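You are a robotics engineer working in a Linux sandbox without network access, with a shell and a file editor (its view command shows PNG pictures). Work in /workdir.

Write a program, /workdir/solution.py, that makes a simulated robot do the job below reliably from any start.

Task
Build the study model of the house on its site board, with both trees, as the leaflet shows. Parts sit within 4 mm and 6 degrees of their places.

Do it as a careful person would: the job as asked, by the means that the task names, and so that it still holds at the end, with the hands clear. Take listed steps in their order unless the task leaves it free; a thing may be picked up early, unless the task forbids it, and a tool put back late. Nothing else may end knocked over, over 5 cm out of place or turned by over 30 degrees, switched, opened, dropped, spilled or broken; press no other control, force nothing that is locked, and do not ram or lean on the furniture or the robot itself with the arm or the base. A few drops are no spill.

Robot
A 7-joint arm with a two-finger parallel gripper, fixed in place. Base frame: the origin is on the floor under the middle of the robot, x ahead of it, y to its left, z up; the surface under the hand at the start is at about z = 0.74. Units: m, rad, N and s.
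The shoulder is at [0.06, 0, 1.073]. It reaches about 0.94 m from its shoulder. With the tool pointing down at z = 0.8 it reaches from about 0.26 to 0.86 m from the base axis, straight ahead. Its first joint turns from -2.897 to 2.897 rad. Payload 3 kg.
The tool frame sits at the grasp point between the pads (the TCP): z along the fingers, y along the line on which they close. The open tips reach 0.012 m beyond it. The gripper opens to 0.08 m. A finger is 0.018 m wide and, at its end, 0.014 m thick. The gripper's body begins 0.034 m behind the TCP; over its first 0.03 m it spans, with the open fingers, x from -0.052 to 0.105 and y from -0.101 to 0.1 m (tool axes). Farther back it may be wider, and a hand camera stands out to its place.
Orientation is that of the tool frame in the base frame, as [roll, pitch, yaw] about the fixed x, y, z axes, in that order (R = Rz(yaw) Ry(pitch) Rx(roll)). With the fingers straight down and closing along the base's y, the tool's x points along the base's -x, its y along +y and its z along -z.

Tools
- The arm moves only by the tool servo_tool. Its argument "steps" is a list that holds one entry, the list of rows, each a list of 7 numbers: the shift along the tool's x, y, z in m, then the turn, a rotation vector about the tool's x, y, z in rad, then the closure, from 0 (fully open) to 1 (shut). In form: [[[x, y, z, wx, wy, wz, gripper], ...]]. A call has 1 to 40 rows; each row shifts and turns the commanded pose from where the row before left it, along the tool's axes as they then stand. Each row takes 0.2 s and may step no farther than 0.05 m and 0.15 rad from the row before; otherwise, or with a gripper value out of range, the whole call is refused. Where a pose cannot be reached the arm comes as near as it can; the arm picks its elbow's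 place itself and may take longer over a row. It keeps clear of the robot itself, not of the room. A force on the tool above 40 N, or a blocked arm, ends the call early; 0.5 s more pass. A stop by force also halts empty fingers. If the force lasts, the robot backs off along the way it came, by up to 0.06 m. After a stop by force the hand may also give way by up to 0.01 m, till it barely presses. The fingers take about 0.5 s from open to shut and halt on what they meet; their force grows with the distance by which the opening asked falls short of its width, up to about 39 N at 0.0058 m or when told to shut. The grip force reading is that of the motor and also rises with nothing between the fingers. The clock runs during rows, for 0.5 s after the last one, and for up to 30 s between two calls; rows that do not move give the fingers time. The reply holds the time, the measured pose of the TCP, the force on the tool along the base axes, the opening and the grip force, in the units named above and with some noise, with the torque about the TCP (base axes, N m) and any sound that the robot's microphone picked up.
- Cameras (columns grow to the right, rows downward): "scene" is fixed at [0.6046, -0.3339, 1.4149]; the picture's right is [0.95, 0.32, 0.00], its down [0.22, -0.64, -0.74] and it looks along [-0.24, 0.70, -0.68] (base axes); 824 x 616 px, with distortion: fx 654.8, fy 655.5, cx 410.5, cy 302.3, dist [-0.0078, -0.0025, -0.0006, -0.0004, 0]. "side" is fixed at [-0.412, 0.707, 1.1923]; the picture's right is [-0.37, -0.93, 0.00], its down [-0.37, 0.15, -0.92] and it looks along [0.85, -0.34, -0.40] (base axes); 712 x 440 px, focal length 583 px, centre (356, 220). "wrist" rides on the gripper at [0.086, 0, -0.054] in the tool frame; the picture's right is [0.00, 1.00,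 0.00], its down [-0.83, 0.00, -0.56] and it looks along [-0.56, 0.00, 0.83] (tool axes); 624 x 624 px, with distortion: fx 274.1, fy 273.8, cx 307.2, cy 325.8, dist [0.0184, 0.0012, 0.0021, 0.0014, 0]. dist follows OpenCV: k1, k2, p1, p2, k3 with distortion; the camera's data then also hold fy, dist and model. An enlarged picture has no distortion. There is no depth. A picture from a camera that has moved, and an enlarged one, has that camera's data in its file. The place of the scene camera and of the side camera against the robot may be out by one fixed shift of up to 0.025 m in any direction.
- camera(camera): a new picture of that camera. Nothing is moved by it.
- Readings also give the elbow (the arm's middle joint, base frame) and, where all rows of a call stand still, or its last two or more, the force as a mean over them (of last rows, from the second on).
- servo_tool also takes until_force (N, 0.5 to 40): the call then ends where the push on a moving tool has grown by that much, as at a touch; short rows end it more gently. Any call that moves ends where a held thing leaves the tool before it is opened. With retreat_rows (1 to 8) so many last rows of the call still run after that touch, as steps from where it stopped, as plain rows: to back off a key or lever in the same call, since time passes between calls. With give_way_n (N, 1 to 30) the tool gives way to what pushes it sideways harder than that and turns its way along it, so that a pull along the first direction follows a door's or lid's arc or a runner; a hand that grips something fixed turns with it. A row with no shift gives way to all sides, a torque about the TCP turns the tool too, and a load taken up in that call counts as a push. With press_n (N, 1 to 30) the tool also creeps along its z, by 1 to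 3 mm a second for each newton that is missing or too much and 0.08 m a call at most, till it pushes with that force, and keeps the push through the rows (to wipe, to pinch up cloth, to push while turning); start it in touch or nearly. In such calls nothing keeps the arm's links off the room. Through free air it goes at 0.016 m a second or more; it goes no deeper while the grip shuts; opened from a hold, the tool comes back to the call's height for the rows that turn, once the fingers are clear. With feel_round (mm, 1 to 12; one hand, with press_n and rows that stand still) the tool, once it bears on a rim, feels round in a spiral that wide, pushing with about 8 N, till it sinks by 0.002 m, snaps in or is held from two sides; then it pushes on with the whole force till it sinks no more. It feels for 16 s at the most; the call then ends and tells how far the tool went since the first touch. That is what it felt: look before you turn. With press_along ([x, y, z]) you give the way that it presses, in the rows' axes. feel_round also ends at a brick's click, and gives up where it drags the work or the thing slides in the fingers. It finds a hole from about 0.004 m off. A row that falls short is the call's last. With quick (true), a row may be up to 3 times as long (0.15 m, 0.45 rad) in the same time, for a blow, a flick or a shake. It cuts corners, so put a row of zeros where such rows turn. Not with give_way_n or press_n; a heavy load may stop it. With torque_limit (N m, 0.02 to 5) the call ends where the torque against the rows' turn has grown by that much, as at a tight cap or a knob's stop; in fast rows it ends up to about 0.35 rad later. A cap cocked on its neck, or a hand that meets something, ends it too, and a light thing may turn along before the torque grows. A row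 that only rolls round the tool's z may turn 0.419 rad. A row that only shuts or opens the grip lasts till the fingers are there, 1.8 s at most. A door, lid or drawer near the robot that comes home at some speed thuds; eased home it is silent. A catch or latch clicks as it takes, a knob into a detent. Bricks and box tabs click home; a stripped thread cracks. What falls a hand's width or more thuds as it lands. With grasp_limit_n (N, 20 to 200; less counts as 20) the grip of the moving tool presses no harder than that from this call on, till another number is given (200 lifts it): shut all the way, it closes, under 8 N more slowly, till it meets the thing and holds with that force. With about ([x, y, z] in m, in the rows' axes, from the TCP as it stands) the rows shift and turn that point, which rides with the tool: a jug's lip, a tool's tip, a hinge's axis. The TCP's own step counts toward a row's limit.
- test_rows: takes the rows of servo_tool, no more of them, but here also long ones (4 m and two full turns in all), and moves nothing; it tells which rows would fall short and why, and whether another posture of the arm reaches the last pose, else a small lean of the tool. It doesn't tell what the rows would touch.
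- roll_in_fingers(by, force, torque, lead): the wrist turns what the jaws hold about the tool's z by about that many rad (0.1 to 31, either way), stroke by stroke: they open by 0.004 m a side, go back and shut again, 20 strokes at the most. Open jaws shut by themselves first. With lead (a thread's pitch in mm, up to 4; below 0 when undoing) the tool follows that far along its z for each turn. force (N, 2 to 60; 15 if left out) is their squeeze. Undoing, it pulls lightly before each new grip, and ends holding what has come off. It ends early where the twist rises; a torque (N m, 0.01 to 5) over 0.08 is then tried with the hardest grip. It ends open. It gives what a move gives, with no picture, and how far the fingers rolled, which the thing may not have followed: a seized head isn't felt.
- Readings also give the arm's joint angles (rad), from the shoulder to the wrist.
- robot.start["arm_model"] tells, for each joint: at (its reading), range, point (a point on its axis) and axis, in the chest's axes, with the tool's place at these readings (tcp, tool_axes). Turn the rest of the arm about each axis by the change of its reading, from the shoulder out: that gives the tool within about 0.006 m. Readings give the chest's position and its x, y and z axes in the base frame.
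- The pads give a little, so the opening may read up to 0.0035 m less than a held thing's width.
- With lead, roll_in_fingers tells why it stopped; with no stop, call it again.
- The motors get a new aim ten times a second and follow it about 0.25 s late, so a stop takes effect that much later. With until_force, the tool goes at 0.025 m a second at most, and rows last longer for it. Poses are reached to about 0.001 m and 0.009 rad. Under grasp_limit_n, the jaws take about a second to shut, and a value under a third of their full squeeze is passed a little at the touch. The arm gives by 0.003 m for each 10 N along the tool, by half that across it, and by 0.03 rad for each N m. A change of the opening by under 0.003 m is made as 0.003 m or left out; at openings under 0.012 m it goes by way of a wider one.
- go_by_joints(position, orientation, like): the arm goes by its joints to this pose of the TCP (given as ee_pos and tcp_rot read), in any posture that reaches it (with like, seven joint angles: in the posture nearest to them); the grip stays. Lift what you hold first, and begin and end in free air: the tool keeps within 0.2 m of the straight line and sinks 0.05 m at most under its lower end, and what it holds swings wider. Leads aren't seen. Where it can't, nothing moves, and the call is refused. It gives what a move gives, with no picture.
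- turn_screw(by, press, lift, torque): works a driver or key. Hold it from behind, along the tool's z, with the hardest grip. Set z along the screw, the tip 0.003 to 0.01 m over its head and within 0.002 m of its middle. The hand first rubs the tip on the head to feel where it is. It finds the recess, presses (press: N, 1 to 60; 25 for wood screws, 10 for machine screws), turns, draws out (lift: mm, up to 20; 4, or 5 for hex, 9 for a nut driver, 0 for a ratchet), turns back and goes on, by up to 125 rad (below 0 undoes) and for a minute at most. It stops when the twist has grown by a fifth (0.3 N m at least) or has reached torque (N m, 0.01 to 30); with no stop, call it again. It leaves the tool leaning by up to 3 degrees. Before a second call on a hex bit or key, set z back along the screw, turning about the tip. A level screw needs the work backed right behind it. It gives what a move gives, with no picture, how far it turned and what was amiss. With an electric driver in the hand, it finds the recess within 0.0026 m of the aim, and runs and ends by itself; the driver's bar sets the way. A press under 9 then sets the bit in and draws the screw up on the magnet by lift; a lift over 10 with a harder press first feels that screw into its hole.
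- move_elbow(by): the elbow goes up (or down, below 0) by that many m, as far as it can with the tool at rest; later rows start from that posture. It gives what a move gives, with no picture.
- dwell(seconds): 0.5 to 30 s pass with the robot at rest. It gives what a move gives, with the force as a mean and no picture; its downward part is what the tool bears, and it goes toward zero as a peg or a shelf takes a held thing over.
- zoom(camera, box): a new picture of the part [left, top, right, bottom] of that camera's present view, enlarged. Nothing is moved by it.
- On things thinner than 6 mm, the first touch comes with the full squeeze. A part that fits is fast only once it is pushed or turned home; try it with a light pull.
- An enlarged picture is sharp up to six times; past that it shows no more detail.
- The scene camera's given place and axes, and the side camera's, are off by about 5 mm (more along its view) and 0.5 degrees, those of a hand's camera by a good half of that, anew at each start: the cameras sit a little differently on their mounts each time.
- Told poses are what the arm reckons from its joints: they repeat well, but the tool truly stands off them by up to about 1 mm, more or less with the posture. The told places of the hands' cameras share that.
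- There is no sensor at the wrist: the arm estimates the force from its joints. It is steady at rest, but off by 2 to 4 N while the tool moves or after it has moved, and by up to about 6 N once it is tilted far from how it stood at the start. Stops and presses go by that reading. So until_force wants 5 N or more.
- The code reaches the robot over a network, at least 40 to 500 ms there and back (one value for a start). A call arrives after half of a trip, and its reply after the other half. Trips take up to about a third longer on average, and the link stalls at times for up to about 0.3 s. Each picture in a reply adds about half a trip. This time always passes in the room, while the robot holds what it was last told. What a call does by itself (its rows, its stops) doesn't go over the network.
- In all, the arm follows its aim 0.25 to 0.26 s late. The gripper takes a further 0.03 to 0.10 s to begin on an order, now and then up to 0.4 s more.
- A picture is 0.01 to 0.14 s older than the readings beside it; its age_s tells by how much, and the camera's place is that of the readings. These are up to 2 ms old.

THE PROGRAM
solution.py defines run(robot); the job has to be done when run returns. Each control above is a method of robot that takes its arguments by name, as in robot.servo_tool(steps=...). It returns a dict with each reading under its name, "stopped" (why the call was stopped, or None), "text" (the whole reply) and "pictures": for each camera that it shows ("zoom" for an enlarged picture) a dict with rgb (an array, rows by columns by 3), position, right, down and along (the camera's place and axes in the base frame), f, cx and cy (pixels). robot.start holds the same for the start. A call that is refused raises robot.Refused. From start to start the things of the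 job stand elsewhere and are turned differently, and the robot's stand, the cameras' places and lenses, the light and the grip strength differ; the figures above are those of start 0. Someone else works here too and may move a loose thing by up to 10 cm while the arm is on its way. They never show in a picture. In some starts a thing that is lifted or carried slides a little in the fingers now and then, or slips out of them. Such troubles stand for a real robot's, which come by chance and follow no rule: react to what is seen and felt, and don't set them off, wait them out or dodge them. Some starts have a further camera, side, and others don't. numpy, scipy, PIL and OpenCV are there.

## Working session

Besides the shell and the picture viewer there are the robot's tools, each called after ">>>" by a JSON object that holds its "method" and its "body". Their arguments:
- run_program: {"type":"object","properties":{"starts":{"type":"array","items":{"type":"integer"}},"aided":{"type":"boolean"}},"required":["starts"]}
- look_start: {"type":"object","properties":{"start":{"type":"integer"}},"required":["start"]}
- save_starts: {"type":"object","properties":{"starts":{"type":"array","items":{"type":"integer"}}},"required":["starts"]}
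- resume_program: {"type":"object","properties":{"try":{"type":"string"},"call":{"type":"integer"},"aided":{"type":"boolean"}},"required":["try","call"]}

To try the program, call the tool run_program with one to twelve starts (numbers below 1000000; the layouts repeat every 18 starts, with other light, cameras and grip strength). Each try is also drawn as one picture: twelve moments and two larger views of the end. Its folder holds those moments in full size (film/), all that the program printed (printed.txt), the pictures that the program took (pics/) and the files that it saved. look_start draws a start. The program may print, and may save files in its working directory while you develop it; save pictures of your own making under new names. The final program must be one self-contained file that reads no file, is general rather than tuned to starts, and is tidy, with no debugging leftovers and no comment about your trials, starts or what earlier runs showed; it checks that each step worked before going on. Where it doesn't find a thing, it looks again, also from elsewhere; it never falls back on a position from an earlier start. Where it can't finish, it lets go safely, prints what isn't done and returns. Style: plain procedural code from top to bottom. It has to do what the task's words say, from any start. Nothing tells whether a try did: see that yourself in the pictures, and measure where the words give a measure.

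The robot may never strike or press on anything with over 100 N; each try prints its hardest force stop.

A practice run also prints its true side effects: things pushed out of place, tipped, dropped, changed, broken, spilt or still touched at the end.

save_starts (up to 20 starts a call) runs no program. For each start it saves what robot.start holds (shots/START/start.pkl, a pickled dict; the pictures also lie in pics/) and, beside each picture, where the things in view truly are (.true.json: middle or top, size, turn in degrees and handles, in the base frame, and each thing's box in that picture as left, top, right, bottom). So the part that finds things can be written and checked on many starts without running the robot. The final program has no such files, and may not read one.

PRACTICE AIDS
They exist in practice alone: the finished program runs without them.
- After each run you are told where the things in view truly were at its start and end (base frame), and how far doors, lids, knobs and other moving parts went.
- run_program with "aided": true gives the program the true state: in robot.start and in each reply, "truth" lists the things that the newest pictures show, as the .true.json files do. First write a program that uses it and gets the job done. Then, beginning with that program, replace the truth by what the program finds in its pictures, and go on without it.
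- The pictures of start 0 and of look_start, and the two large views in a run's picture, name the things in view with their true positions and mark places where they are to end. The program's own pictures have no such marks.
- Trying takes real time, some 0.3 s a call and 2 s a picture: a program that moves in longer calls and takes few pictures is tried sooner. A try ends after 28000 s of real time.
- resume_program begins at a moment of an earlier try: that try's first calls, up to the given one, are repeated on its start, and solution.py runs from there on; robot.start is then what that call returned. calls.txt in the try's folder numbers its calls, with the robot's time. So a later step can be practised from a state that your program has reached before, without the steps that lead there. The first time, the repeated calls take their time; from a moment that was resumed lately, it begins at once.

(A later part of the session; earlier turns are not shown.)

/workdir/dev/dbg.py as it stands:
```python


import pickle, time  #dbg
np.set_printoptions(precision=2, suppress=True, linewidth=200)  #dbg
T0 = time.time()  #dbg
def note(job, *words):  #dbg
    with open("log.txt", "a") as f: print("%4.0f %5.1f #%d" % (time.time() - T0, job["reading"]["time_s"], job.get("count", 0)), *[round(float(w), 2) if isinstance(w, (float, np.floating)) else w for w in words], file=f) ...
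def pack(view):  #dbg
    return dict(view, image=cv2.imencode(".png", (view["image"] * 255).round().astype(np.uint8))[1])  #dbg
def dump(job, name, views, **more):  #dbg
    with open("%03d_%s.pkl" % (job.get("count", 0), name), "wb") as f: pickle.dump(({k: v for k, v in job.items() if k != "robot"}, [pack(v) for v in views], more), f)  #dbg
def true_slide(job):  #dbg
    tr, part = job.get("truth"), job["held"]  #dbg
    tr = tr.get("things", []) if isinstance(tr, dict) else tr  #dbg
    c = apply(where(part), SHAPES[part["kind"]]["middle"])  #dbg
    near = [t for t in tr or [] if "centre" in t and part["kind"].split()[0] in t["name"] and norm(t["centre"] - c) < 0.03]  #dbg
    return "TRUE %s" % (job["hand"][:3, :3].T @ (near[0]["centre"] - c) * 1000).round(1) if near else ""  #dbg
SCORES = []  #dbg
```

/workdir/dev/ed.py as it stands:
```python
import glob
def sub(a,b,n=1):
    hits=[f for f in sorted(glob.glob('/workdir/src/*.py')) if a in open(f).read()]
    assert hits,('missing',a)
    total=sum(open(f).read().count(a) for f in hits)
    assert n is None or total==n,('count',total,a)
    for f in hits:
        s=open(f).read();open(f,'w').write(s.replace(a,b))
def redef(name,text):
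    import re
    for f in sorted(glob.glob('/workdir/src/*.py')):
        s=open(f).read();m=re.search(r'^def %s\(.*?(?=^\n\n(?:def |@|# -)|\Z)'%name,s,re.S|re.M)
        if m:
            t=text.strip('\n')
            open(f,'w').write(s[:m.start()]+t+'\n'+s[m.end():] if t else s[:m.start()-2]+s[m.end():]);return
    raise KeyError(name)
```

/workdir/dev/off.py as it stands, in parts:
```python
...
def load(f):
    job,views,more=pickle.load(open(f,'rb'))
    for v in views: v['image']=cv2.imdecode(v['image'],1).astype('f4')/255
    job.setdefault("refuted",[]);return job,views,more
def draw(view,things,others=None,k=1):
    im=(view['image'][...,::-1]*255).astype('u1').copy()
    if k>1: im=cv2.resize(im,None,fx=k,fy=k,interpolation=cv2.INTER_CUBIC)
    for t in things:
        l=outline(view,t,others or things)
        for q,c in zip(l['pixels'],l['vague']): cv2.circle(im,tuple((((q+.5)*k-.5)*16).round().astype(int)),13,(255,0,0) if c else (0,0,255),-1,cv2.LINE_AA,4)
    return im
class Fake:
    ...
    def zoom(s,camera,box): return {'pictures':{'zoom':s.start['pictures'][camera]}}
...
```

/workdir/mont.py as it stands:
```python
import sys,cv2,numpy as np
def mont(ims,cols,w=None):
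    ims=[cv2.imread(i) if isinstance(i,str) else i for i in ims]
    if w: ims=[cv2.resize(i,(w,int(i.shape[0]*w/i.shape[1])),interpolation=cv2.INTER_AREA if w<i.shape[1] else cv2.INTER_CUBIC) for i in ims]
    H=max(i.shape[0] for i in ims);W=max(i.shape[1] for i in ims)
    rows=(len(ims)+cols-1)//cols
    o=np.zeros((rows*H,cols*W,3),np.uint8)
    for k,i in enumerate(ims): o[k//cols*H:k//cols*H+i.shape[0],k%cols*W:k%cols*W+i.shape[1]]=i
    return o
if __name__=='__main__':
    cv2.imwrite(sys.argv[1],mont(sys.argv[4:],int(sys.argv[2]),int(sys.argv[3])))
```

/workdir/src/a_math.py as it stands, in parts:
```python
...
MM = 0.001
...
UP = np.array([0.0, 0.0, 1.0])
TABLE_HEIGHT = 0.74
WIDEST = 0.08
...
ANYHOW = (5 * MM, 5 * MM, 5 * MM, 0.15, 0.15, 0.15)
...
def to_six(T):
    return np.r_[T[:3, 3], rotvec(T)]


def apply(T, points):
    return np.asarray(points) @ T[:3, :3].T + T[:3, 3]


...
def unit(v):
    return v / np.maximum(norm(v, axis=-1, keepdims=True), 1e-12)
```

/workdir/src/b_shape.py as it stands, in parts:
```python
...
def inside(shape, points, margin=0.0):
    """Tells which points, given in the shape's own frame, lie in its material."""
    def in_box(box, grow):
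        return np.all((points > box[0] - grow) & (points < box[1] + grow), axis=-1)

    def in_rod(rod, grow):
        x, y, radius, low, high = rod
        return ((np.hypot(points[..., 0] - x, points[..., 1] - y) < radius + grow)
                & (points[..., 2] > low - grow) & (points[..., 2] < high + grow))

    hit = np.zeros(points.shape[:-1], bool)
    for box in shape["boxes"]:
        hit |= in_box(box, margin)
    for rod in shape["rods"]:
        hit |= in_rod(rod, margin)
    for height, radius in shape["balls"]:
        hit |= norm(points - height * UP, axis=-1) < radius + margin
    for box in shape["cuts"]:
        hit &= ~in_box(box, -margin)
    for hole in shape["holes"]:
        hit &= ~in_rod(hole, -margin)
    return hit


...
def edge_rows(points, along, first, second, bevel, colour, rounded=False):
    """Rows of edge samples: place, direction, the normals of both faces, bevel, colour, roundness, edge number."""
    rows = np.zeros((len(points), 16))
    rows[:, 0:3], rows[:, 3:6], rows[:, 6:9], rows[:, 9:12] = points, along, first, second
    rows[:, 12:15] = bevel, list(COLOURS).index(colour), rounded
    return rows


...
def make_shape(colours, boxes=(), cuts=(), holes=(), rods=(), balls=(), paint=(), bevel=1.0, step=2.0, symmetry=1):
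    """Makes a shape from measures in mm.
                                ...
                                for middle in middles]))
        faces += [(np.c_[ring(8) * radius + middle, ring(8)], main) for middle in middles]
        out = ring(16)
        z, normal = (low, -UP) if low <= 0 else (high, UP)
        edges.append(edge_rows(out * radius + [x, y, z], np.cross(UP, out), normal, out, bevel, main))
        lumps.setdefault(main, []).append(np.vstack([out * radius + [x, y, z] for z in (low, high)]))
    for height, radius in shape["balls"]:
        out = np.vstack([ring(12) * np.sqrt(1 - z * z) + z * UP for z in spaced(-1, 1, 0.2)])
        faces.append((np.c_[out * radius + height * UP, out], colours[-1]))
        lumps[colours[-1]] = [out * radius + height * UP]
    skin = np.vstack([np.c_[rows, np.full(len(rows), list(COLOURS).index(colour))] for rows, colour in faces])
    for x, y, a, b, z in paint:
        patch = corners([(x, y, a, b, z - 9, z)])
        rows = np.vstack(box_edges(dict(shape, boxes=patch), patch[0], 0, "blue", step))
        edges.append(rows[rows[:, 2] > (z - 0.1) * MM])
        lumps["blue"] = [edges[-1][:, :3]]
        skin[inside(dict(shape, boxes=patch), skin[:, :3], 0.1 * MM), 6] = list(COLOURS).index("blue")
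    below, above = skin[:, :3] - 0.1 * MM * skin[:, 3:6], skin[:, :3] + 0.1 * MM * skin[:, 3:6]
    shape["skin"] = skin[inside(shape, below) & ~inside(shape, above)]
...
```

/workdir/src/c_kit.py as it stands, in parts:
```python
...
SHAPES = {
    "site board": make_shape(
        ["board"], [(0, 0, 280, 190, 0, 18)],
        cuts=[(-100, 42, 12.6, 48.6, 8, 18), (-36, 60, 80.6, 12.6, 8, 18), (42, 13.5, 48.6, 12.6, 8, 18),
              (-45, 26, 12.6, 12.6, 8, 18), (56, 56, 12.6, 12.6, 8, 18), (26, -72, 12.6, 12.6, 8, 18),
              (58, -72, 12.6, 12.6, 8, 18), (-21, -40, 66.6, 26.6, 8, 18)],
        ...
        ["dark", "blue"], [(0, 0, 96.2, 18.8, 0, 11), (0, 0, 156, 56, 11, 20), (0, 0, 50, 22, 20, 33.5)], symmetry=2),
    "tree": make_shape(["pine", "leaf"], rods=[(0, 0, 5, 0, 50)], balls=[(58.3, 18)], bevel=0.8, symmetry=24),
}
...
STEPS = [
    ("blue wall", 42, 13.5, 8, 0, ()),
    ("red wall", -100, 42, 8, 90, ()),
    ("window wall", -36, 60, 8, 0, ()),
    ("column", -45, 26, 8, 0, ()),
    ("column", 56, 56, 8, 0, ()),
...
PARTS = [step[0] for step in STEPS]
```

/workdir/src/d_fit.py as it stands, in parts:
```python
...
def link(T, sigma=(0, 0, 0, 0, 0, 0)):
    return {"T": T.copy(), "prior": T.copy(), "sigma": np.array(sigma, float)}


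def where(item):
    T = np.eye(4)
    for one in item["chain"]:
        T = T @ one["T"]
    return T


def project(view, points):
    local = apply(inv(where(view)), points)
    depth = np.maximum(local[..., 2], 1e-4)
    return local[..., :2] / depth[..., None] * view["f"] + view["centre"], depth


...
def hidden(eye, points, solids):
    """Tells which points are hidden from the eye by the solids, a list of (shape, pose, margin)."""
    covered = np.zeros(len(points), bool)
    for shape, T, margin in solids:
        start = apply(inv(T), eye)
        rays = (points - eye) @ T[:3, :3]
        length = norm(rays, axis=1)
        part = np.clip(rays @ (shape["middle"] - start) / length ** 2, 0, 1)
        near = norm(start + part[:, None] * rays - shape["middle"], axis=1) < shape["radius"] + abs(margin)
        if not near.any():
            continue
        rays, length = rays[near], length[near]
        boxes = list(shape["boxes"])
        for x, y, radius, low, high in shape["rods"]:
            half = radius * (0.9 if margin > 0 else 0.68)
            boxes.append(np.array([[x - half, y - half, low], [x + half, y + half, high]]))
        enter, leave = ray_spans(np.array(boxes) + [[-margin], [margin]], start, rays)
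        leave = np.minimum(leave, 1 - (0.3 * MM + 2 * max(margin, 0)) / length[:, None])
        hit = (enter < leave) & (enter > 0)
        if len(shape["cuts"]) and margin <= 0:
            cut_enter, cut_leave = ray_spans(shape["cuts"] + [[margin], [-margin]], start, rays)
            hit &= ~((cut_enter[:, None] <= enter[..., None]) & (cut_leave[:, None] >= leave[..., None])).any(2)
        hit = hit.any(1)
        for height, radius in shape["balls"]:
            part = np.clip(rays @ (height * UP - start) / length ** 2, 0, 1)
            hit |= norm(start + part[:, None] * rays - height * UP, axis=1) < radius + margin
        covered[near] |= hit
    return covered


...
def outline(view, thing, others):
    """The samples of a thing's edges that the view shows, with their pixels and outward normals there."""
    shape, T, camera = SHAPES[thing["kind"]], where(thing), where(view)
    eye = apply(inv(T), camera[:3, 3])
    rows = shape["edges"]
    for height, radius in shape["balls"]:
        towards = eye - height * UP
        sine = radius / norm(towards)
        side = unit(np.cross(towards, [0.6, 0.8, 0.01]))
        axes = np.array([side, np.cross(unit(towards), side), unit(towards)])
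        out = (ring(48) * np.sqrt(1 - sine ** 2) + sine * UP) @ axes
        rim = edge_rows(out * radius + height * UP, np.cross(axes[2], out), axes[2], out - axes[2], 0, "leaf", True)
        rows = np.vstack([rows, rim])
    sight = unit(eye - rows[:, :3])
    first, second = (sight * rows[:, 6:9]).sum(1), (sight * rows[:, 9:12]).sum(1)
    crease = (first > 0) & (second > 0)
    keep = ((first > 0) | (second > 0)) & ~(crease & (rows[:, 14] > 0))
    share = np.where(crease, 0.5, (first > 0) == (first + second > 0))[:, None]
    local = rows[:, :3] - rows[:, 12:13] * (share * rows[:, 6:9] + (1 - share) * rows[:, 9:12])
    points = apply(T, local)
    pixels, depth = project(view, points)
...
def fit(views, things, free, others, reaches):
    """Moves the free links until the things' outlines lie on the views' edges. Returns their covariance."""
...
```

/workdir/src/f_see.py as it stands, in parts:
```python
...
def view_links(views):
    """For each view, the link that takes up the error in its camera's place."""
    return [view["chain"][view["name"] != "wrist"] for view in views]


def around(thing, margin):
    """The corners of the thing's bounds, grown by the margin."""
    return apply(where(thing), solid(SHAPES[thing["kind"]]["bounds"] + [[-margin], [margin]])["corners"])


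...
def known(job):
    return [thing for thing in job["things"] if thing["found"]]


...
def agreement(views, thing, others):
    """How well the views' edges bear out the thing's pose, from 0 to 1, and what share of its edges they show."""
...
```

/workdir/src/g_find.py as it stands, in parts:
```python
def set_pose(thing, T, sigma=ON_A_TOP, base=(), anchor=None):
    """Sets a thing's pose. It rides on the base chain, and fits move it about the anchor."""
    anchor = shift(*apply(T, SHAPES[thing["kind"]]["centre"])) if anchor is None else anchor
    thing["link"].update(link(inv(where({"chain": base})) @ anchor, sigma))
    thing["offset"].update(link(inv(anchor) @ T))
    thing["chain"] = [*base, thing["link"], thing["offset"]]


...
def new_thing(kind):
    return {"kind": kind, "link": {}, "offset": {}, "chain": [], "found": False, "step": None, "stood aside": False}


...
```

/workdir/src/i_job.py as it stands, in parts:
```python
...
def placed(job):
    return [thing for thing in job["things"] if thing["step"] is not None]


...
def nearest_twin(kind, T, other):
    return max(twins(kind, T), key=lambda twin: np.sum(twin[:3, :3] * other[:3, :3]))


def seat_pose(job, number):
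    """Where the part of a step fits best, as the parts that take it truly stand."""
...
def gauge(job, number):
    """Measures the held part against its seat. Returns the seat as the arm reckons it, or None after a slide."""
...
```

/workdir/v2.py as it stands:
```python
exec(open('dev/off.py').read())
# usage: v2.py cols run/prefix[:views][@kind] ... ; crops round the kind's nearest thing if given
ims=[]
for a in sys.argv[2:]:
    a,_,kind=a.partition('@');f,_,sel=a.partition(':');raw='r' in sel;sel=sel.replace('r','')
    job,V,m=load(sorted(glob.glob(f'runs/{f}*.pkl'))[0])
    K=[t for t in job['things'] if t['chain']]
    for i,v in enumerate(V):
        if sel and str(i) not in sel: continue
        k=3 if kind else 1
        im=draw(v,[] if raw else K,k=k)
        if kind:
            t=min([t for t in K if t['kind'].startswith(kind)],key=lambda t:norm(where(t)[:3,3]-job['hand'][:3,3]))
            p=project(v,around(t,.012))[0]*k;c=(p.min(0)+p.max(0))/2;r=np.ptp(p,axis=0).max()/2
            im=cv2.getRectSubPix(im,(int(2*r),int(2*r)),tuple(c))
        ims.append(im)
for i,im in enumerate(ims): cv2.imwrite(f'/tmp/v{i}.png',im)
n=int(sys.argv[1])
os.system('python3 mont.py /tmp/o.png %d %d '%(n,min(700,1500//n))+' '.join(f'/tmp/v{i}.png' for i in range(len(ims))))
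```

```bash
cd /workdir && cat > t20.py <<'EOF'
exec(open('dev/off.py').read())
# confirm dumps: show seat fit (red) and rival (yellow)
ims=[]
for a in sys.argv[1:]:
    job,V,m=load(glob.glob(f'runs/{a}_confirm.pkl')[0]);n=m['number'];part=new_thing(PARTS[n]);board=job['board']
    reach=SHAPES[part['kind']]['bounds'][1,:2].max();seat=seat_pose(job,n)
    set_pose(part, seat, (0.3 * MM, 0.3 * MM, 0, 0, 0, 0.3 * MM / reach), board["chain"], seat)
    others=[t for t in known(job) if t is not job['held']]
    fit(V, [part, board] + placed(job), [part["link"], board["link"]] + view_links(V), others+[part], (2, 1.0))
    r=new_thing(part['kind']);set_pose(r,where(part),ANYHOW);fit(V,[r],[r['link']],others,(7,4,2.5,1.5))
    print(a,[round(agreement([v],t,others)[0],2) for t in (part,r) for v in V],to_six(inv(seat)@where(r))*1000, to_six(inv(seat)@nearest_twin(part['kind'],where(job['held']),seat))*1000 if job['held'] else '')
    for v in V:
        k=3;im=draw(v,[part],others+[part],k)
        for q in outline(v,r,others)['pixels']: cv2.circle(im,tuple((((q+.5)*k-.5)*16).round().astype(int)),13,(0,255,255),-1,cv2.LINE_AA,4)
        p=project(v,around(part,.002))[0]*k;c=(p.min(0)+p.max(0))/2;s=int(np.ptp(p,axis=0).max())
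        ims.append(cv2.getRectSubPix(im,(s,s),tuple(c)))
for i,im in enumerate(ims): cv2.imwrite(f'/tmp/v{i}.png',im)
os.system('python3 mont.py /tmp/o.png 3 500 '+' '.join(f'/tmp/v{i}.png' for i in range(len(ims))))
EOF
python3 t20.py 026_start44/247 026_start39/292 026_start43/089
```

```text
026_start44/247 [0.75, 0.65, 0.8, 0.94] [  0.18   0.34  -1.99   9.51 -26.62   4.7 ] [-0.42  0.27 -0.8   5.57 -0.54 -6.12]
026_start39/292 [0.67, 0.0, 0.87, 0.0] [-0.59  1.65  2.22 76.16 27.41  7.06] [-0.    0.13  0.64  2.09 -0.47  4.78]
026_start43/089 [0.82, 0.62, 0.93, 0.0] [  4.2   -0.05  -1.48  -1.1   -6.02 -63.73] [ 0.19  0.08  0.15 -0.16  3.16  4.28]
```

View /tmp/o.png

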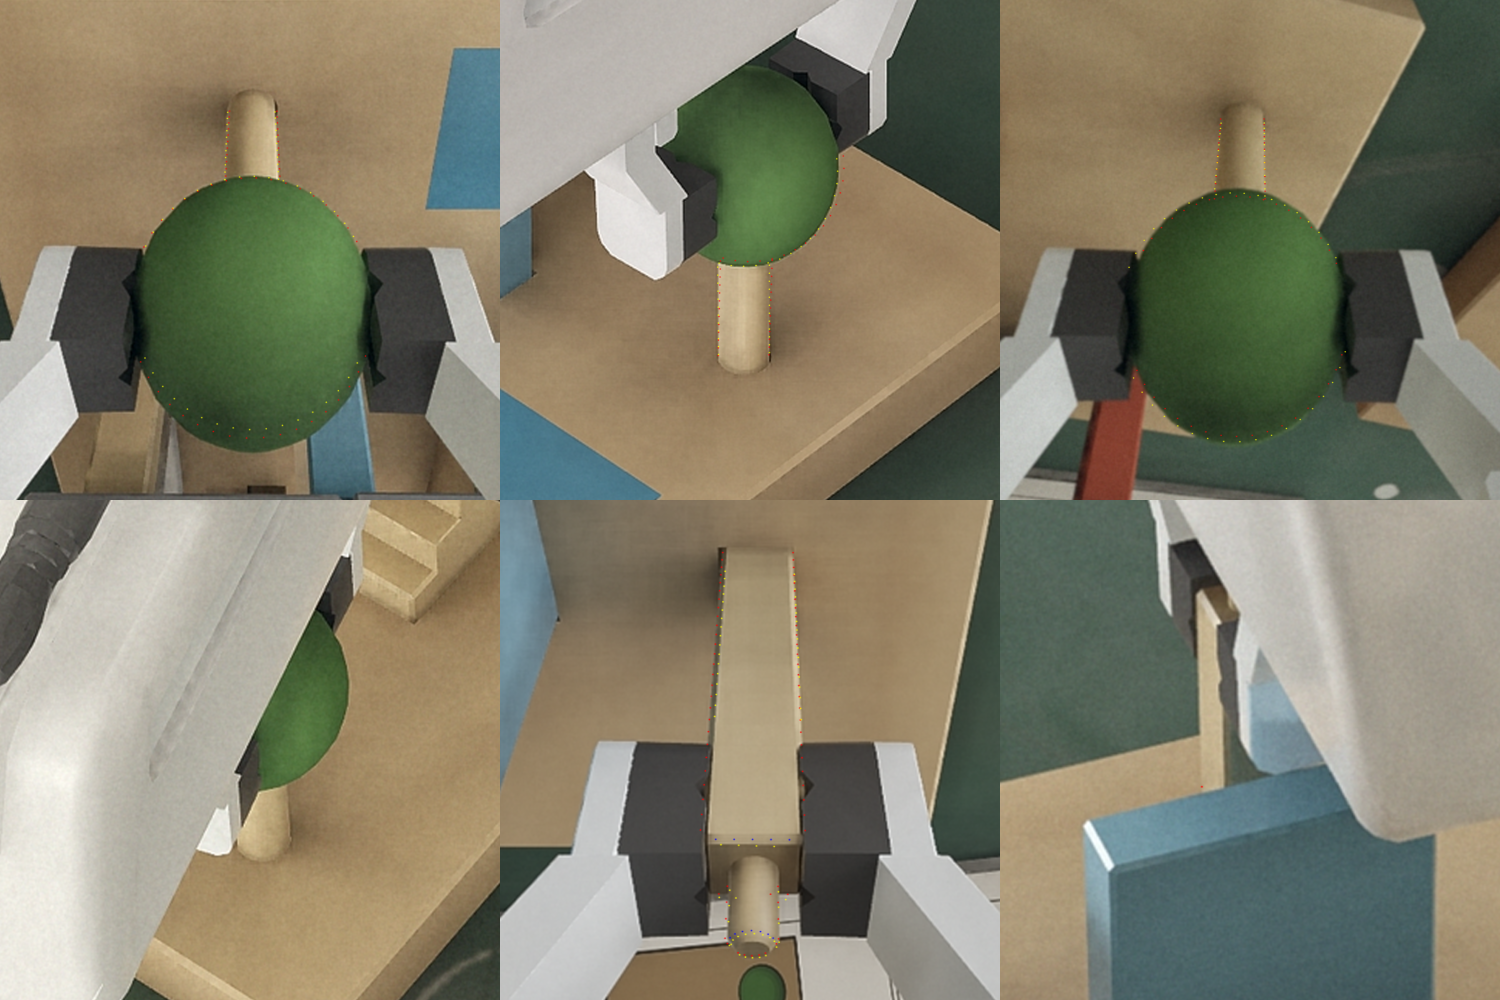

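```bash
cd /workdir && cat > /tmp/e.py <<'EOF'
exec(open('/workdir/dev/ed.py').read())
sub('''        hit |= norm(points - height * UP, axis=-1) < radius + margin''','''        hit |= norm((points - height * UP) / OVAL, axis=-1) < radius + margin''')
sub('''        faces.append((np.c_[out * radius + height * UP, out], colours[-1]))
        lumps[colours[-1]] = [out * radius + height * UP]
''','''        lumps[colours[-1]] = [out * radius * OVAL + height * UP]
        faces.append((np.c_[lumps[colours[-1]][0], unit(out / OVAL)], colours[-1]))
''')
sub('''            hit |= norm(start + part[:, None] * rays - height * UP, axis=1) < radius + margin''','''            hit |= norm((start + part[:, None] * rays - height * UP) / OVAL, axis=1) < radius + margin''')
sub('''        towards = eye - height * UP
''','''        towards = (eye - height * UP) / OVAL
''')
sub('''        rim = edge_rows(out * radius + height * UP, np.cross(axes[2], out), axes[2], out - axes[2], 0, "leaf", True)
''','''        rim = edge_rows(out * radius * OVAL + height * UP, np.cross(axes[2], out) * OVAL, axes[2], out - axes[2],
                        0, "leaf", True)
''')
sub('''TABLE_HEIGHT =''','''OVAL = np.array([1.0, 1.0, 1.1])
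TABLE_HEIGHT =''')
EOF
python3 /tmp/e.py; cat > t21.py <<'EOF'
exec(open('dev/off.py').read())
D=[]
for f in sorted(glob.glob('runs/026_start4[345]/*inspect.pkl')+glob.glob('runs/026_start39/*inspect.pkl')):
    job,V,m=load(f)
    if job['held']['kind']=='tree': D.append((job,V,where(job['held'])))
D=D[::2];print(len(D))
for st,h,r in [(1,58.3,18),(1.08,59,18),(1.11,59,18),(1.11,60,18),(1.15,60,18),(1.15,61,18),(1.2,61,18),(1.11,60,17.7),(1.11,60,18.3)]:
    OVAL[2]=st;SHAPES['tree']=make_shape(["pine", "leaf"], rods=[(0, 0, 5, 0, 50)], balls=[(h, r)], bevel=0.8, symmetry=24);S=[]
    for job,V,T in D:
        p=job['held'];cams=view_links(v for v in V if v['name']!='wrist')
        for one in cams: one.update(link(np.eye(4), (2 * MM, 2 * MM, 0, 0, 0, 0)))
        set_pose(p,T,(2*MM,.5*MM,2*MM,.03,.1,0),[job['hand_link']],job['hand']);fit(V,[p],[p['link']]+cams,known(job),(3,2,1.2,1))
        S.append([agreement(V[:1],p,known(job))[0],agreement(V[1:],p,known(job))[0],*(apply(inv(job['hand_link']['T'])@where(p),[h*MM*UP,0*UP]).ravel()*1000)])
    print(st,h,r,np.median(S,0),np.mean(S,0)[:2].round(3).tolist())
EOF
python3 t21.py
```

```text
22
1 58.3 18 [ 0.86  0.86  0.47 -0.09  5.92  0.03  0.11 64.17] [0.848, 0.852]
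1.08 59 18 [ 0.95  0.84  0.54 -0.01  5.84 -0.17  0.13 64.83] [0.926, 0.843]
1.11 59 18 [ 0.97  0.86 -0.2   0.03  6.52 -0.8   0.1  65.49] [0.943, 0.861]
1.11 60 18 [ 0.86  0.84  0.23  0.04  6.03 -0.36  0.03 66.02] [0.837, 0.831]
1.15 60 18 [ 0.81  0.79  0.49  0.    5.08 -0.41  0.12 65.07] [0.798, 0.793]
1.15 61 18 [ 0.73  0.81  0.89 -0.02  4.47 -0.12  0.04 65.42] [0.746, 0.802]
1.2 61 18 [ 0.75  0.79  0.71 -0.01  4.11 -0.02  0.1  65.11] [0.768, 0.789]
1.11 60 17.7 [ 0.82  0.84  0.9   0.07  5.55  0.48 -0.06 65.53] [0.821, 0.827]
1.11 60 18.3 [ 0.84  0.81  0.14 -0.    5.23 -0.86  0.11 65.18] [0.845, 0.803]
```

```bash
cd /workdir && sed -i 's/^for st,h,r in .*/for st,h,r in [(1.08,58,18),(1.08,58.5,18),(1.11,57.5,18),(1.11,58,18),(1.11,58.5,18),(1.14,58,18),(1.14,58.5,18),(1.17,58,18),(1.12,58.3,17.8),(1.1,58.3,18.2)]:/' t21.py && python3 t21.py
```

```text
22
1.08 58 18 [ 0.97  0.97  0.45 -0.01  5.84 -0.05  0.08 63.84] [0.955, 0.957]
1.08 58.5 18 [ 0.97  0.91  0.43 -0.03  5.86 -0.24  0.1  64.35] [0.952, 0.91]
1.11 57.5 18 [ 0.97  0.98 -0.03  0.04  6.43 -0.33  0.08 63.92] [0.95, 0.967]
1.11 58 18 [ 0.97  0.98 -0.05  0.03  6.43 -0.41  0.07 64.42] [0.954, 0.969]
1.11 58.5 18 [ 0.97  0.95 -0.21  0.02  6.39 -0.67  0.09 64.87] [0.955, 0.943]
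1.14 58 18 [ 0.92  0.95 -0.18  0.07  6.44 -0.61  0.07 64.4 ] [0.899, 0.941]
1.14 58.5 18 [ 0.87  0.94  0.01  0.01  6.33 -0.68  0.07 64.8 ] [0.882, 0.936]
1.17 58 18 [ 0.84  0.91  0.4   0.02  5.27  0.03  0.08 63.27] [0.825, 0.904]
1.12 58.3 17.8 [ 0.97  0.96  0.1   0.04  6.09 -0.35  0.08 64.37] [0.956, 0.958]
1.1 58.3 18.2 [ 0.96  0.97 -0.34 -0.01  6.6  -0.68  0.09 64.88] [0.945, 0.958]
```

```bash
cd /workdir && sed -i 's/balls=\[(58.3, 18)\]/balls=[(58, 18)]/' src/c_kit.py && ./lg 026_start45 | awk '/step 12/,/step 14/' | grep -E "gauge|lower|BLOCK|confirm|hold" | sed -E 's/ 4.0:.* (1[01]\.[0-9]:)/ \1/' | cut -c1-190;  ./lg 026_start39 | awk '/step 10/,/step 13/' | grep -E "gauge|lower|BLOCK|confirm|hold" | sed -E 's/ 4.0:.* (1[01]\.[0-9]:)/ \1/' | cut -c1-190 | tail -n +5
```

```text
#198 hold beam 38 1 0.74 at [-29.79 -0. 14. ] w 10.0 pick [0.38 1.27 0. 0. ] put [0.52 -1.42 -0. -0. ]
#201 hold beam 1 2 0.2 at [-29.28 -0. 13.69] w 10.0 pick [0.38 1.27 -0. 0. ] put [0.52 -1.42 -0. 0. ]
#205 gauge [0.39 0.46 14.86 6.37 1.96 -2.92] board [0.36 -0.08 -0.34] [0.94 0.93 0.98 0.94 0.95 0.98]
#205 lower 15.93 left 0.23 11.0:0.0,0.1,11.4 F3 13.3:0.1,-0.1,14.0 F2 15.6:0.3,-0.2,15.6 F5 17.9:0.0,-0.6,15.7 F9
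#207 confirm 12 0.96 rival 0.96 0.83 [0.57 -0.57 -3.08]
#209 confirm 12 0.98 rival 0.99 1.06 [0.56 -0.37 -2.1 ]
#209 hold beam 210 120 2.38 at [-35.75 0. 14. ] w 10.0 pick [0.37 -1.07 -0. 0. ] put [0.48 -1.54 -0. -0. ]
#212 hold beam 1 2 1.7 at [-35.9 0. 13.67] w 10.0 pick [0.37 -1.07 -0. 0. ] put [0.48 -1.54 -0. -0. ]
#216 gauge [-0.65 -0.65 14.45 -4.18 -2.73 -2.22] board [0.02 -0.55 1.19] [0.91 0.95 0.97 0.93 0.91 0.97]
#216 BLOCKED 14.7 left 4.8 10.3:0.0,-0.3,9.7 F4 12.5:-0.3,-0.5,9.9 F10
#219 hold beam 1 2 1.73 at [-36.24 0.13 13.54] w 10.0 pick [0.52 -2.06 -0. -0. ] put [0.48 -1.55 -0.01 -0. ]
#223 gauge [-0.74 -0.65 14.25 -4.39 -2.93 -5.11] board [-0.03 0.15 -0.15] [0.88 0.98 0.98 0.82 0.89 0.98]
#223 BLOCKED 14.11 left 5.21 10.1:-0.1,0.1,8.7 F4 12.1:-0.4,-0.2,8.9 F9
#226 gauge [-0.66 -0.09 14.12 -3. -2.47 2.36] board [-0.07 -0.04 -0.49] [0.83 0.97 0.98 0.91 0.9 0.98]
#226 BLOCKED 14.27 left 4.17 10.1:0.0,-0.2,9.6 F2 12.2:-0.3,-0.3,10.1 F6
#229 gauge [-0.13 -0.7 14.28 -3.02 -1.1 0.63] board [0.05 -0.01 -0.27] [0.92 0.93 0.96 0.95 0.92 0.98]
#229 BLOCKED 14.39 left 4.79 10.2:0.3,-0.4,9.4 F3 12.3:0.3,-0.5,9.6 F7
#232 gauge [-0.12 -1.04 14.8 -2.61 -1.53 1.52] board [-0.06 -0.21 0.38] [0.88 0.91 0.96 0.94 0.92 0.98]
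#232 BLOCKED 14.78 left 4.38 10.4:0.3,-0.5,10.2 F3 12.5:0.2,-0.5,10.4 F6
#235 gauge [0.46 -0.82 14.65 -3.06 -1.04 0.72] board [0.06 -0. 0.15] [0.89 0.92 0.97 0.95 0.92 0.97]
#235 lower 14.79 left -0.31 10.4:0.2,-0.3,10.8 F3 12.5:0.1,-0.4,13.1 F3 14.7:0.1,-0.4,14.7 F2 16.8:-0.1,-0.3,15.1 F7
#237 confirm 13 0.94 rival 0.96 1.33 [0.63 -0.76 -3.07]
#239 confirm 13 0.97 rival 0.95 0.93 [0.56 -0.75 -3.89]
#165 confirm 10 0.83 rival 0.95 1.47 [0.42 -0.31 7.71]
#167 confirm 10 0.96 rival 0.97 0.75 [0.68 -0.19 9.96]
#167 hold notched wall 1 1 0.05 at [-0. 0. 50.01] w 12.0 pick [0.72 -0.7 0. -0. ] put [0.65 -2.91 -0. -0. ]
#170 hold notched wall 1 2 0.15 at [-0.44 0. 49.82] w 12.0 pick [0.72 -0.7 -0. 0. ] put [0.65 0.23 0. -0. ]
#174 gauge [-0.15 -0.06 14.23 -2.59 -1.77 -3.08] board [0.04 -0.21 -0.67] [0.96 0.92 0.89 0.87 0.94 0.96]
#174 lower 14.86 left -0.14 10.4:-0.2,-0.1,11.3 F-0 12.6:-0.3,0.0,13.6 F-1 14.7:-0.7,-0.2,14.9 F1 16.9:-0.8,-0.3,15.0 F4
#176 confirm 11 0.93 rival 0.92 1.29 [0.88 -0.33 6.84]
#178 confirm 11 0.94 rival 0.95 0.33 [0.82 -0.16 6.23]
#178 hold beam 1 1 0.0 at [0. 0. 14.] w 10.0 pick [0.42 -0.94 0. 0. ] put [0.66 -1.25 -0. 0. ]
#181 hold beam 1 1 0.29 at [-0.23 0. 13.15] w 10.0 pick [0.42 -0.94 0. -0. ] put [0.66 -1.25 -0. -0. ]
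#185 gauge [0.05 -0.35 14.13 0.91 -1.58 -4.46] board [0.07 -0.06 0.58] [0.9 0.99 0.98 0.89 0.94 0.97]
#185 BLOCKED 14.16 left 4.66 10.1:-0.3,0.2,9.1 F-2 12.1:-0.3,-0.1,9.5 F2
#188 hold beam 1 1 0.35 at [-0.67 -0.41 16.31] w 10.0 pick [0.64 -2.05 -0.01 0. ] put [0.66 -1.25 -0.01 0. ]
#192 gauge [-0.67 -0.09 14.46 -0.83 4.02 -6.57] board [0.01 -0.06 -0.16] [0.79 0.38 0.49 0.85 0.94 0.97]
#192 BLOCKED 14.65 left 1.75 10.3:0.3,-0.1,10.7 F0 12.4:0.2,-0.1,12.6 F1 14.5:0.2,-0.3,12.9 F5
#195 gauge [-0.48 -0.24 15.83 -3.38 4.77 -8.08] board [0.06 0.04 -0.29] [0.78 0.74 0.53 0.85 0.93 0.96]
#195 BLOCKED 15.91 left 3.01 11.0:-0.1,-0.1,11.6 F0 13.3:-0.3,-0.2,12.5 F3 15.6:-0.3,-0.3,12.9 F8
#198 gauge [-1.03 -0.24 14.36 -3.2 3.93 -0.49] board [-0.15 0.06 2.41] [0.76 0.73 0.79 0.96 0.97 0.94]
#198 BLOCKED 14.47 left 2.97 10.2:-0.5,0.1,9.6 F0 12.3:-0.4,0.1,11.4 F1 14.4:-0.4,-0.2,11.5 F4
#201 gauge [0.39 -0.44 14.43 -2.88 2.96 -1.85] board [0.2 -0.11 -0.6 ] [0.8 0.72 0.6 0.93 0.95 0.97]
#201 BLOCKED 14.55 left 3.05 10.3:-0.3,0.3,10.3 F-2 12.4:-0.3,-0.1,11.0 F-0 14.5:-0.3,-0.2,11.5 F2
#205 hold beam 1 1 0.36 at [-0.32 -0.57 15.25] w 10.0 pick [0.64 -2.05 -0.01 0. ] put [0.66 -1.25 -0.01 0. ]
#209 gauge [-0.22 -0.6 16.65 -0.03 3.5 -2.84] board [-0.26 -0.02 -0.55] [0.9 0.97 0.98 0.94 0.94 0.97]
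#209 BLOCKED 16.66 left 5.16 11.3:-0.2,-0.2,11.2 F-1 13.8:0.1,0.1,11.5 F3
#209 hold beam 1 27 0.33 at [-0.16 0.03 13.55] w 10.0 pick [0.65 -1.25 -0.01 0. ] put [0.72 -2.3 -0.01 0. ]
#210 lower 4.28 left -2.02 4.0:0.1,0.1,4.5 F0 5.1:-0.2,0.1,5.6 F0 6.3:0.1,-0.2,6.3 F1
#211 hold beam 1 1 0.0 at [0. 0. 14.] w 10.0 pick [0.72 0.84 -0. -0. ] put [0.66 -1.25 -0. 0. ]
#214 hold beam 1 1 0.29 at [-0.15 -0. 14.27] w 10.0 pick [0.72 0.84 -0. 0. ] put [0.66 -1.25 -0. 0. ]
#218 gauge [-0.51 0.37 15.4 3.72 2.06 -0.15] board [0.24 0.06 -0.15] [0.83 0.98 0.98 0.85 0.94 0.97]
#218 BLOCKED 15.13 left 1.63 10.6:-0.4,-0.2,11.1 F-1 12.8:-0.4,-0.3,11.6 F0 14.9:-0.1,-0.1,13.4 F3 17.1:-0.3,-0.1,13.5 F7
#221 hold beam 1 1 0.42 at [-0.46 0.42 17.26] w 10.0 pick [0.64 -2.06 -0. 0. ] put [0.66 -1.25 -0.01 0.03]
#225 hold beam 1 1 0.43 at [-0.55 0.52 17.02] w 10.0 pick [0.64 -2.05 -0.01 0.03] put [0.66 -1.25 -0.01 0.03]
#229 gauge [0.19 1.05 17.57 7.23 -6.92 -7.34] board [0.03 -0.22 0.71] [0.87 0.86 0.98 0.94 0.97 0.97]
#232 gauge [0.11 1.09 15.19 3.16 0.05 1.53] board [0.05 0.15 -0.16] [0.83 0.84 0.97 0.94 0.97 0.96]
#232 lower 15.12 left -0.18 10.6:0.1,-0.3,11.1 F-0 12.7:0.1,-0.4,12.9 F-1 14.9:-0.6,0.3,14.5 F-1 17.1:-0.5,-0.1,15.3 F3
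#234 confirm 12 0.88 rival 0.91 1.12 [0.56 1.06 3.93]
#236 confirm 12 0.92 rival 0.94 1.38 [0.54 0.92 5.48]
```

```bash
cd /workdir && python3 v2.py 3 026_start45/216_gauge 026_start39/185_gauge
```

```text
(no output)
```

View /tmp/o.png

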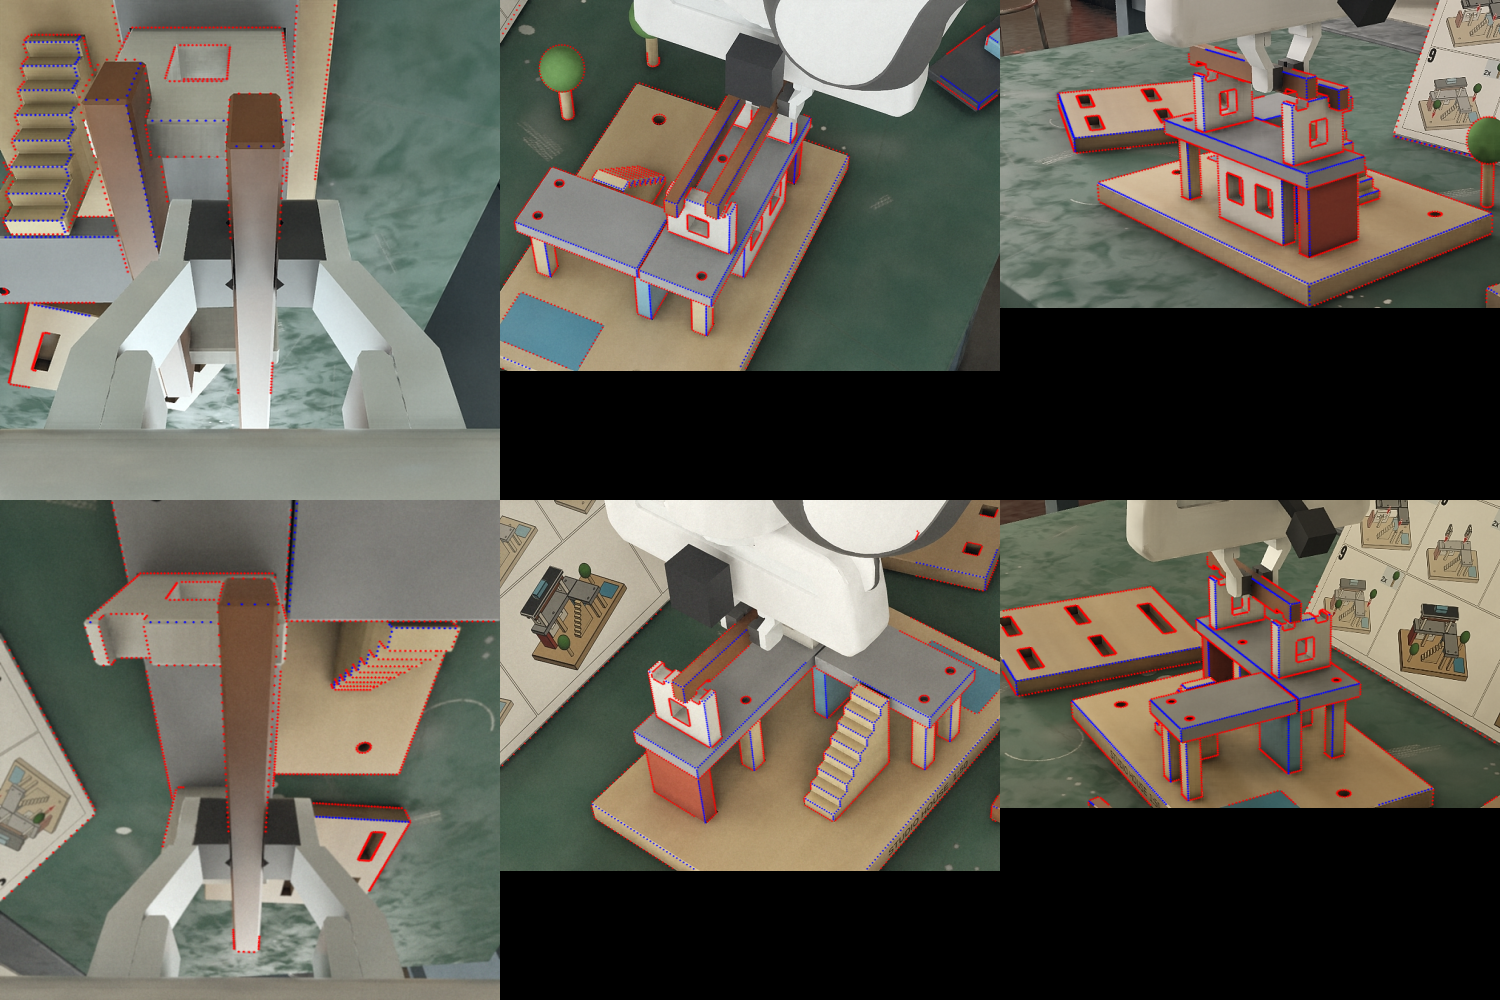

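```bash
cd /workdir && cat > callof <<'EOF'
#!/bin/bash
grep -E "$2" runs/$1/log.txt | while read a t rest; do echo "$1 $(echo $rest | cut -c1-40) -> $(grep " $t s" runs/$1/calls.txt | tr '\n' ';')"; done
EOF
chmod +x callof; ./callof 026_start44 BLOCKED; ./callof 026_start43 BLOCKED | head -5; ./callof 026_start45 BLOCKED | head -2; ./callof 026_start39 BLOCKED | head -1
cat > solution.py <<'EOF'
import numpy as np
def run(robot):
    p0=np.array(robot.start["ee_pos"])
    r=robot.servo_tool(steps=[[[0,0,0,0,0,0,1]]*2],press_n=6,feel_round=2)
    print((np.array(r["ee_pos"])-p0)*1000, r["time_s"]-robot.start["time_s"], r["stopped"]); print([l for l in r["text"].splitlines() if not l.startswith(("chest","joint","elbow","tcp"))])
    robot.zoom(camera="wrist",box=[160,160,460,460])
EOF
```

```text
026_start44 #48 BLOCKED 15.48 left 9.58 4.0:0.2,-0.1 -> 151 200.2 s servo_tool;
026_start44 #55 BLOCKED 15.51 left 9.31 4.0:-0.2,0.1 -> 172 227.5 s servo_tool;
026_start43 #66 BLOCKED 14.76 left 10.86 4.0:-0.2,-0 -> 193 295.1 s servo_tool;
026_start43 #105 BLOCKED 14.36 left 9.66 4.0:0.2,-0. -> 335 490.2 s servo_tool;
026_start43 #108 BLOCKED 14.66 left 9.26 4.0:0.0,-0. -> 346 504.6 s servo_tool;
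026_start43 #243 BLOCKED 15.3 left 11.2 4.0:-0.3,-0. -> 782 1239.9 s servo_tool;
026_start43 #338 BLOCKED 15.34 left 4.94 4.0:0.2,-0. -> 1091 1701.0 s servo_tool;
026_start45 #216 BLOCKED 14.7 left 4.8 4.0:0.0,0.0,3 -> 729 861.4 s servo_tool;
026_start45 #223 BLOCKED 14.11 left 5.21 4.0:-0.1,0. -> 757 895.5 s servo_tool;
026_start39 #185 BLOCKED 14.16 left 4.66 4.0:0.0,0.0 -> 631 750.8 s servo_tool;
```

>>> {"method": "resume_program", "body": {"try": "026_start44", "call": 151}}

```text
start 44: the program ran to its end; ended at 203 s after 2 calls; force stops 0; side effects: am wall white is still touched; picture: runs/027_start44/film.png
truly, at the start (base frame, m): site board middle [0.385, 0.493, 0.749], turned -136.0 degrees; window wall middle [0.268, 0.727, 0.778], turned -44.0 degrees; red wall middle [0.19, 0.705, 0.778], turned -44.0 degrees; blue wall middle [0.202, 0.596, 0.778], turned -44.0 degrees; model column middle [0.557, 0.275, 0.782], turned -38.0 degrees; model column middle [0.597, 0.245, 0.782], turned -38.0 degrees; model column middle [0.591, 0.319, 0.782], turned -38.0 degrees; model column middle [0.63, 0.288, 0.782], turned -38.0 degrees; model staircase middle [0.435, 0.312, 0.778], turned -124.0 degrees; long floor slab middle [0.534, 0.179, 0.746], turned -42.0 degrees; terrace slab middle [0.127, 0.552, 0.746], turned 40.0 degrees; notched wall middle [0.251, 0.647, 0.772], turned -44.0 degrees; notched wall middle [0.142, 0.654, 0.772], turned -44.0 degrees; roof beam middle [0.3, 0.226, 0.748], turned -58.0 degrees; roof beam middle [0.321, 0.294, 0.748], turned -30.0 degrees; roof slab middle [0.549, 0.049, 0.757], turned -41.0 degrees
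truly, at the end (base frame, m): site board middle [0.385, 0.493, 0.749], turned -136.0 degrees; window wall middle [0.453, 0.475, 0.78], turned -135.0 degrees; red wall middle [0.486, 0.533, 0.78], turned -46.0 degrees; blue wall middle [0.365, 0.454, 0.78], turned -136.0 degrees; model column middle [0.557, 0.275, 0.782], turned -38.0 degrees; model column middle [0.597, 0.245, 0.782], turned -38.0 degrees; model column middle [0.591, 0.319, 0.782], turned -38.0 degrees; model column middle [0.63, 0.288, 0.782], turned -38.0 degrees; model staircase middle [0.435, 0.312, 0.778], turned -124.0 degrees; long floor slab middle [0.534, 0.179, 0.746], turned -42.0 degrees; terrace slab middle [0.127, 0.552, 0.746], turned 40.0 degrees; notched wall middle [0.251, 0.647, 0.772], turned -44.0 degrees; notched wall middle [0.142, 0.654, 0.772], turned -44.0 degrees; roof beam middle [0.3, 0.226, 0.748], turned -58.0 degrees; roof beam middle [0.321, 0.294, 0.748], turned -30.0 degrees; roof slab middle [0.549, 0.049, 0.757], turned -41.0 degrees
[ 0.1 -0.3 -9.2] 2.9000000000000057 stopped in row 2: it sank and bears again, or is held from two sides; the commanded pose is now the measured one
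['time_s: 203.1', 'ee_pos: [0.453, 0.4748, 0.8103]', 'contact_force: [-1.6, 0.5, -0.8]', 'mean force: [-3.62, -0.81, 3.39]', 'wrist_torque: [-0.28, -0.29, -0.06]', 'opening: 0.0112', 'gripper_force: 31.6', 'the tool went since the first touch: [0.0, -0.0002, -0.0093]', 'stopped in row 2: it sank and bears again, or is held from two sides; the commanded pose is now the measured one']
```

>>> {"method": "resume_program", "body": {"try": "026_start45", "call": 729}}

```text
start 45: the program ran to its end; ended at 879 s after 2 calls; force stops 0; side effects: am beam0 is still touched; picture: runs/028_start45/film.png
truly, at the start (base frame, m): site board middle [0.374, 0.443, 0.749], turned 136.0 degrees; window wall middle [0.266, 0.74, 0.778], turned -67.0 degrees; red wall middle [0.186, 0.752, 0.778], turned -67.0 degrees; blue wall middle [0.154, 0.647, 0.778], turned -67.0 degrees; model column middle [0.564, 0.271, 0.782], turned -54.0 degrees; model column middle [0.593, 0.231, 0.782], turned -54.0 degrees; model column middle [0.608, 0.304, 0.782], turned -54.0 degrees; model column middle [0.638, 0.263, 0.782], turned -54.0 degrees; model staircase middle [0.783, 0.26, 0.778], turned 53.0 degrees; long floor slab middle [0.552, 0.17, 0.746], turned -48.0 degrees; terrace slab middle [0.049, 0.61, 0.746], turned 43.0 degrees; notched wall middle [0.218, 0.674, 0.772], turned -67.0 degrees; notched wall middle [0.121, 0.724, 0.772], turned -67.0 degrees; roof beam middle [0.204, 0.359, 0.748], turned -55.0 degrees; roof beam middle [0.354, 0.233, 0.748], turned 141.0 degrees; roof slab middle [0.48, 0.098, 0.757], turned -67.0 degrees
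truly, at the end (base frame, m): site board middle [0.374, 0.443, 0.749], turned 136.0 degrees; window wall middle [0.359, 0.374, 0.78], turned -43.0 degrees; red wall middle [0.417, 0.343, 0.78], turned -133.0 degrees; blue wall middle [0.334, 0.462, 0.78], turned -44.0 degrees; model column middle [0.39, 0.393, 0.784], turned 136.0 degrees; model column middle [0.405, 0.514, 0.785], turned 47.0 degrees; model column middle [0.296, 0.441, 0.784], turned -44.0 degrees; model column middle [0.382, 0.536, 0.785], turned -44.0 degrees; model staircase middle [0.417, 0.458, 0.786], turned 136.0 degrees; long floor slab middle [0.362, 0.399, 0.818], turned 137.0 degrees; terrace slab middle [0.37, 0.499, 0.818], turned 136.0 degrees; notched wall middle [0.407, 0.355, 0.843], turned -133.0 degrees; notched wall middle [0.328, 0.432, 0.843], turned -134.0 degrees; roof beam middle [0.356, 0.383, 0.871], turned -44.0 degrees; roof beam middle [0.376, 0.406, 0.869], turned -44.0 degrees; roof slab middle [0.48, 0.098, 0.757], turned -67.0 degrees
[-0.3  1.2 -1.4] 16.899999999999977 None
['time_s: 878.3', 'ee_pos: [0.3817, 0.3585, 0.8769]', 'contact_force: [-1.2, 0.6, 7.6]', 'mean force: [-1.8, 0.59, 6.89]', 'wrist_torque: [-0.04, -0.14, -0.08]', 'opening: 0.0093', 'gripper_force: 38.4', 'the tool went since the first touch: [-0.0004, 0.0012, -0.0014]']
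```

```bash
cd /workdir && cat > t22.py <<'EOF'
exec(open('dev/off.py').read())
import re
lo,hi=map(int,sys.argv[1].split('-'))
for r in sys.argv[2:]:
  for d in sorted(glob.glob(f'runs/{r}*')):
    log=open(d+'/log.txt').read()
    for f in sorted(glob.glob(d+'/*gauge.pkl')):
        job,V,m=load(f);n=m['number']
        if not lo<=n<=hi: continue
        part,board=job['held'],job['board'];c=job['count']
        res=re.findall(r'#%d (lower|BLOCKED) \S+ left (\S+)'%c,log)
        if not res: continue
        free=[part["link"], board["link"]] + view_links(V)
        fit(V, [part, board] + placed(job), free, known(job), (2.5, 1.5, 1))
        def rel(): s=seat_pose(job,n);return inv(nearest_twin(part['kind'],where(part),s))@s
        r0=rel();S=[t for t in placed(job) if t['step'] in STEPS[n][5]]
        for t in S: set_pose(t,where(t),(.5*MM,.5*MM,0,0,0,.5*MM/SHAPES[t['kind']]['bounds'][1,:2].max()),board['chain'])
        fit(V, [part, board] + placed(job), free+[t['link'] for t in S], known(job), (1.5, 1,1))
        e=to_six(inv(r0)@rel())*1000;R=min(SHAPES[part['kind']]['bounds'][1,:2].max(),.055)
        print(d[-2:],c,n,*res[0],'| x %.2f y- %.2f y+ %.2f'%(e[0],e[1]-e[5]*R,e[1]+e[5]*R))
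EOF
python3 t22.py 12-13 026
```

```text
39 185 12 BLOCKED 4.66 | x 0.06 y- 0.12 y+ -0.04
39 192 12 BLOCKED 1.75 | x 0.07 y- 0.20 y+ 0.02
39 195 12 BLOCKED 3.01 | x 0.21 y- 0.56 y+ 0.05
39 198 12 BLOCKED 2.97 | x 0.13 y- 0.17 y+ 0.08
39 201 12 BLOCKED 3.05 | x 0.10 y- 0.33 y+ 0.21
39 209 12 BLOCKED 5.16 | x -0.30 y- 0.27 y+ 0.41
39 218 12 BLOCKED 1.63 | x -0.24 y- 0.28 y+ 0.27
39 232 12 lower -0.18 | x -0.15 y- 0.11 y+ 0.21
39 243 13 lower -0.46 | x 0.36 y- -0.13 y+ 0.08
43 323 12 lower -0.09 | x 0.09 y- 0.25 y+ 0.17
43 338 13 BLOCKED 4.94 | x 0.11 y- 0.30 y+ 0.26
43 345 13 BLOCKED 3.3 | x 0.30 y- 0.32 y+ 0.10
43 348 13 lower -0.37 | x 0.38 y- 0.34 y+ 0.07
44 180 12 lower 0.15 | x -0.02 y- 0.02 y+ -0.00
44 196 13 lower 0.3 | x -0.13 y- 0.05 y+ -0.00
45 205 12 lower 0.23 | x -0.05 y- -0.15 y+ -0.07
45 216 13 BLOCKED 4.8 | x 0.15 y- -0.29 y+ -0.31
45 223 13 BLOCKED 5.21 | x -0.26 y- -0.50 y+ -0.47
45 226 13 BLOCKED 4.17 | x -0.26 y- -0.44 y+ -0.33
45 229 13 BLOCKED 4.79 | x -0.02 y- -0.71 y+ -0.43
45 232 13 BLOCKED 4.38 | x 0.08 y- -0.87 y+ -0.50
45 235 13 lower -0.31 | x -0.00 y- -0.88 y+ -0.51
```

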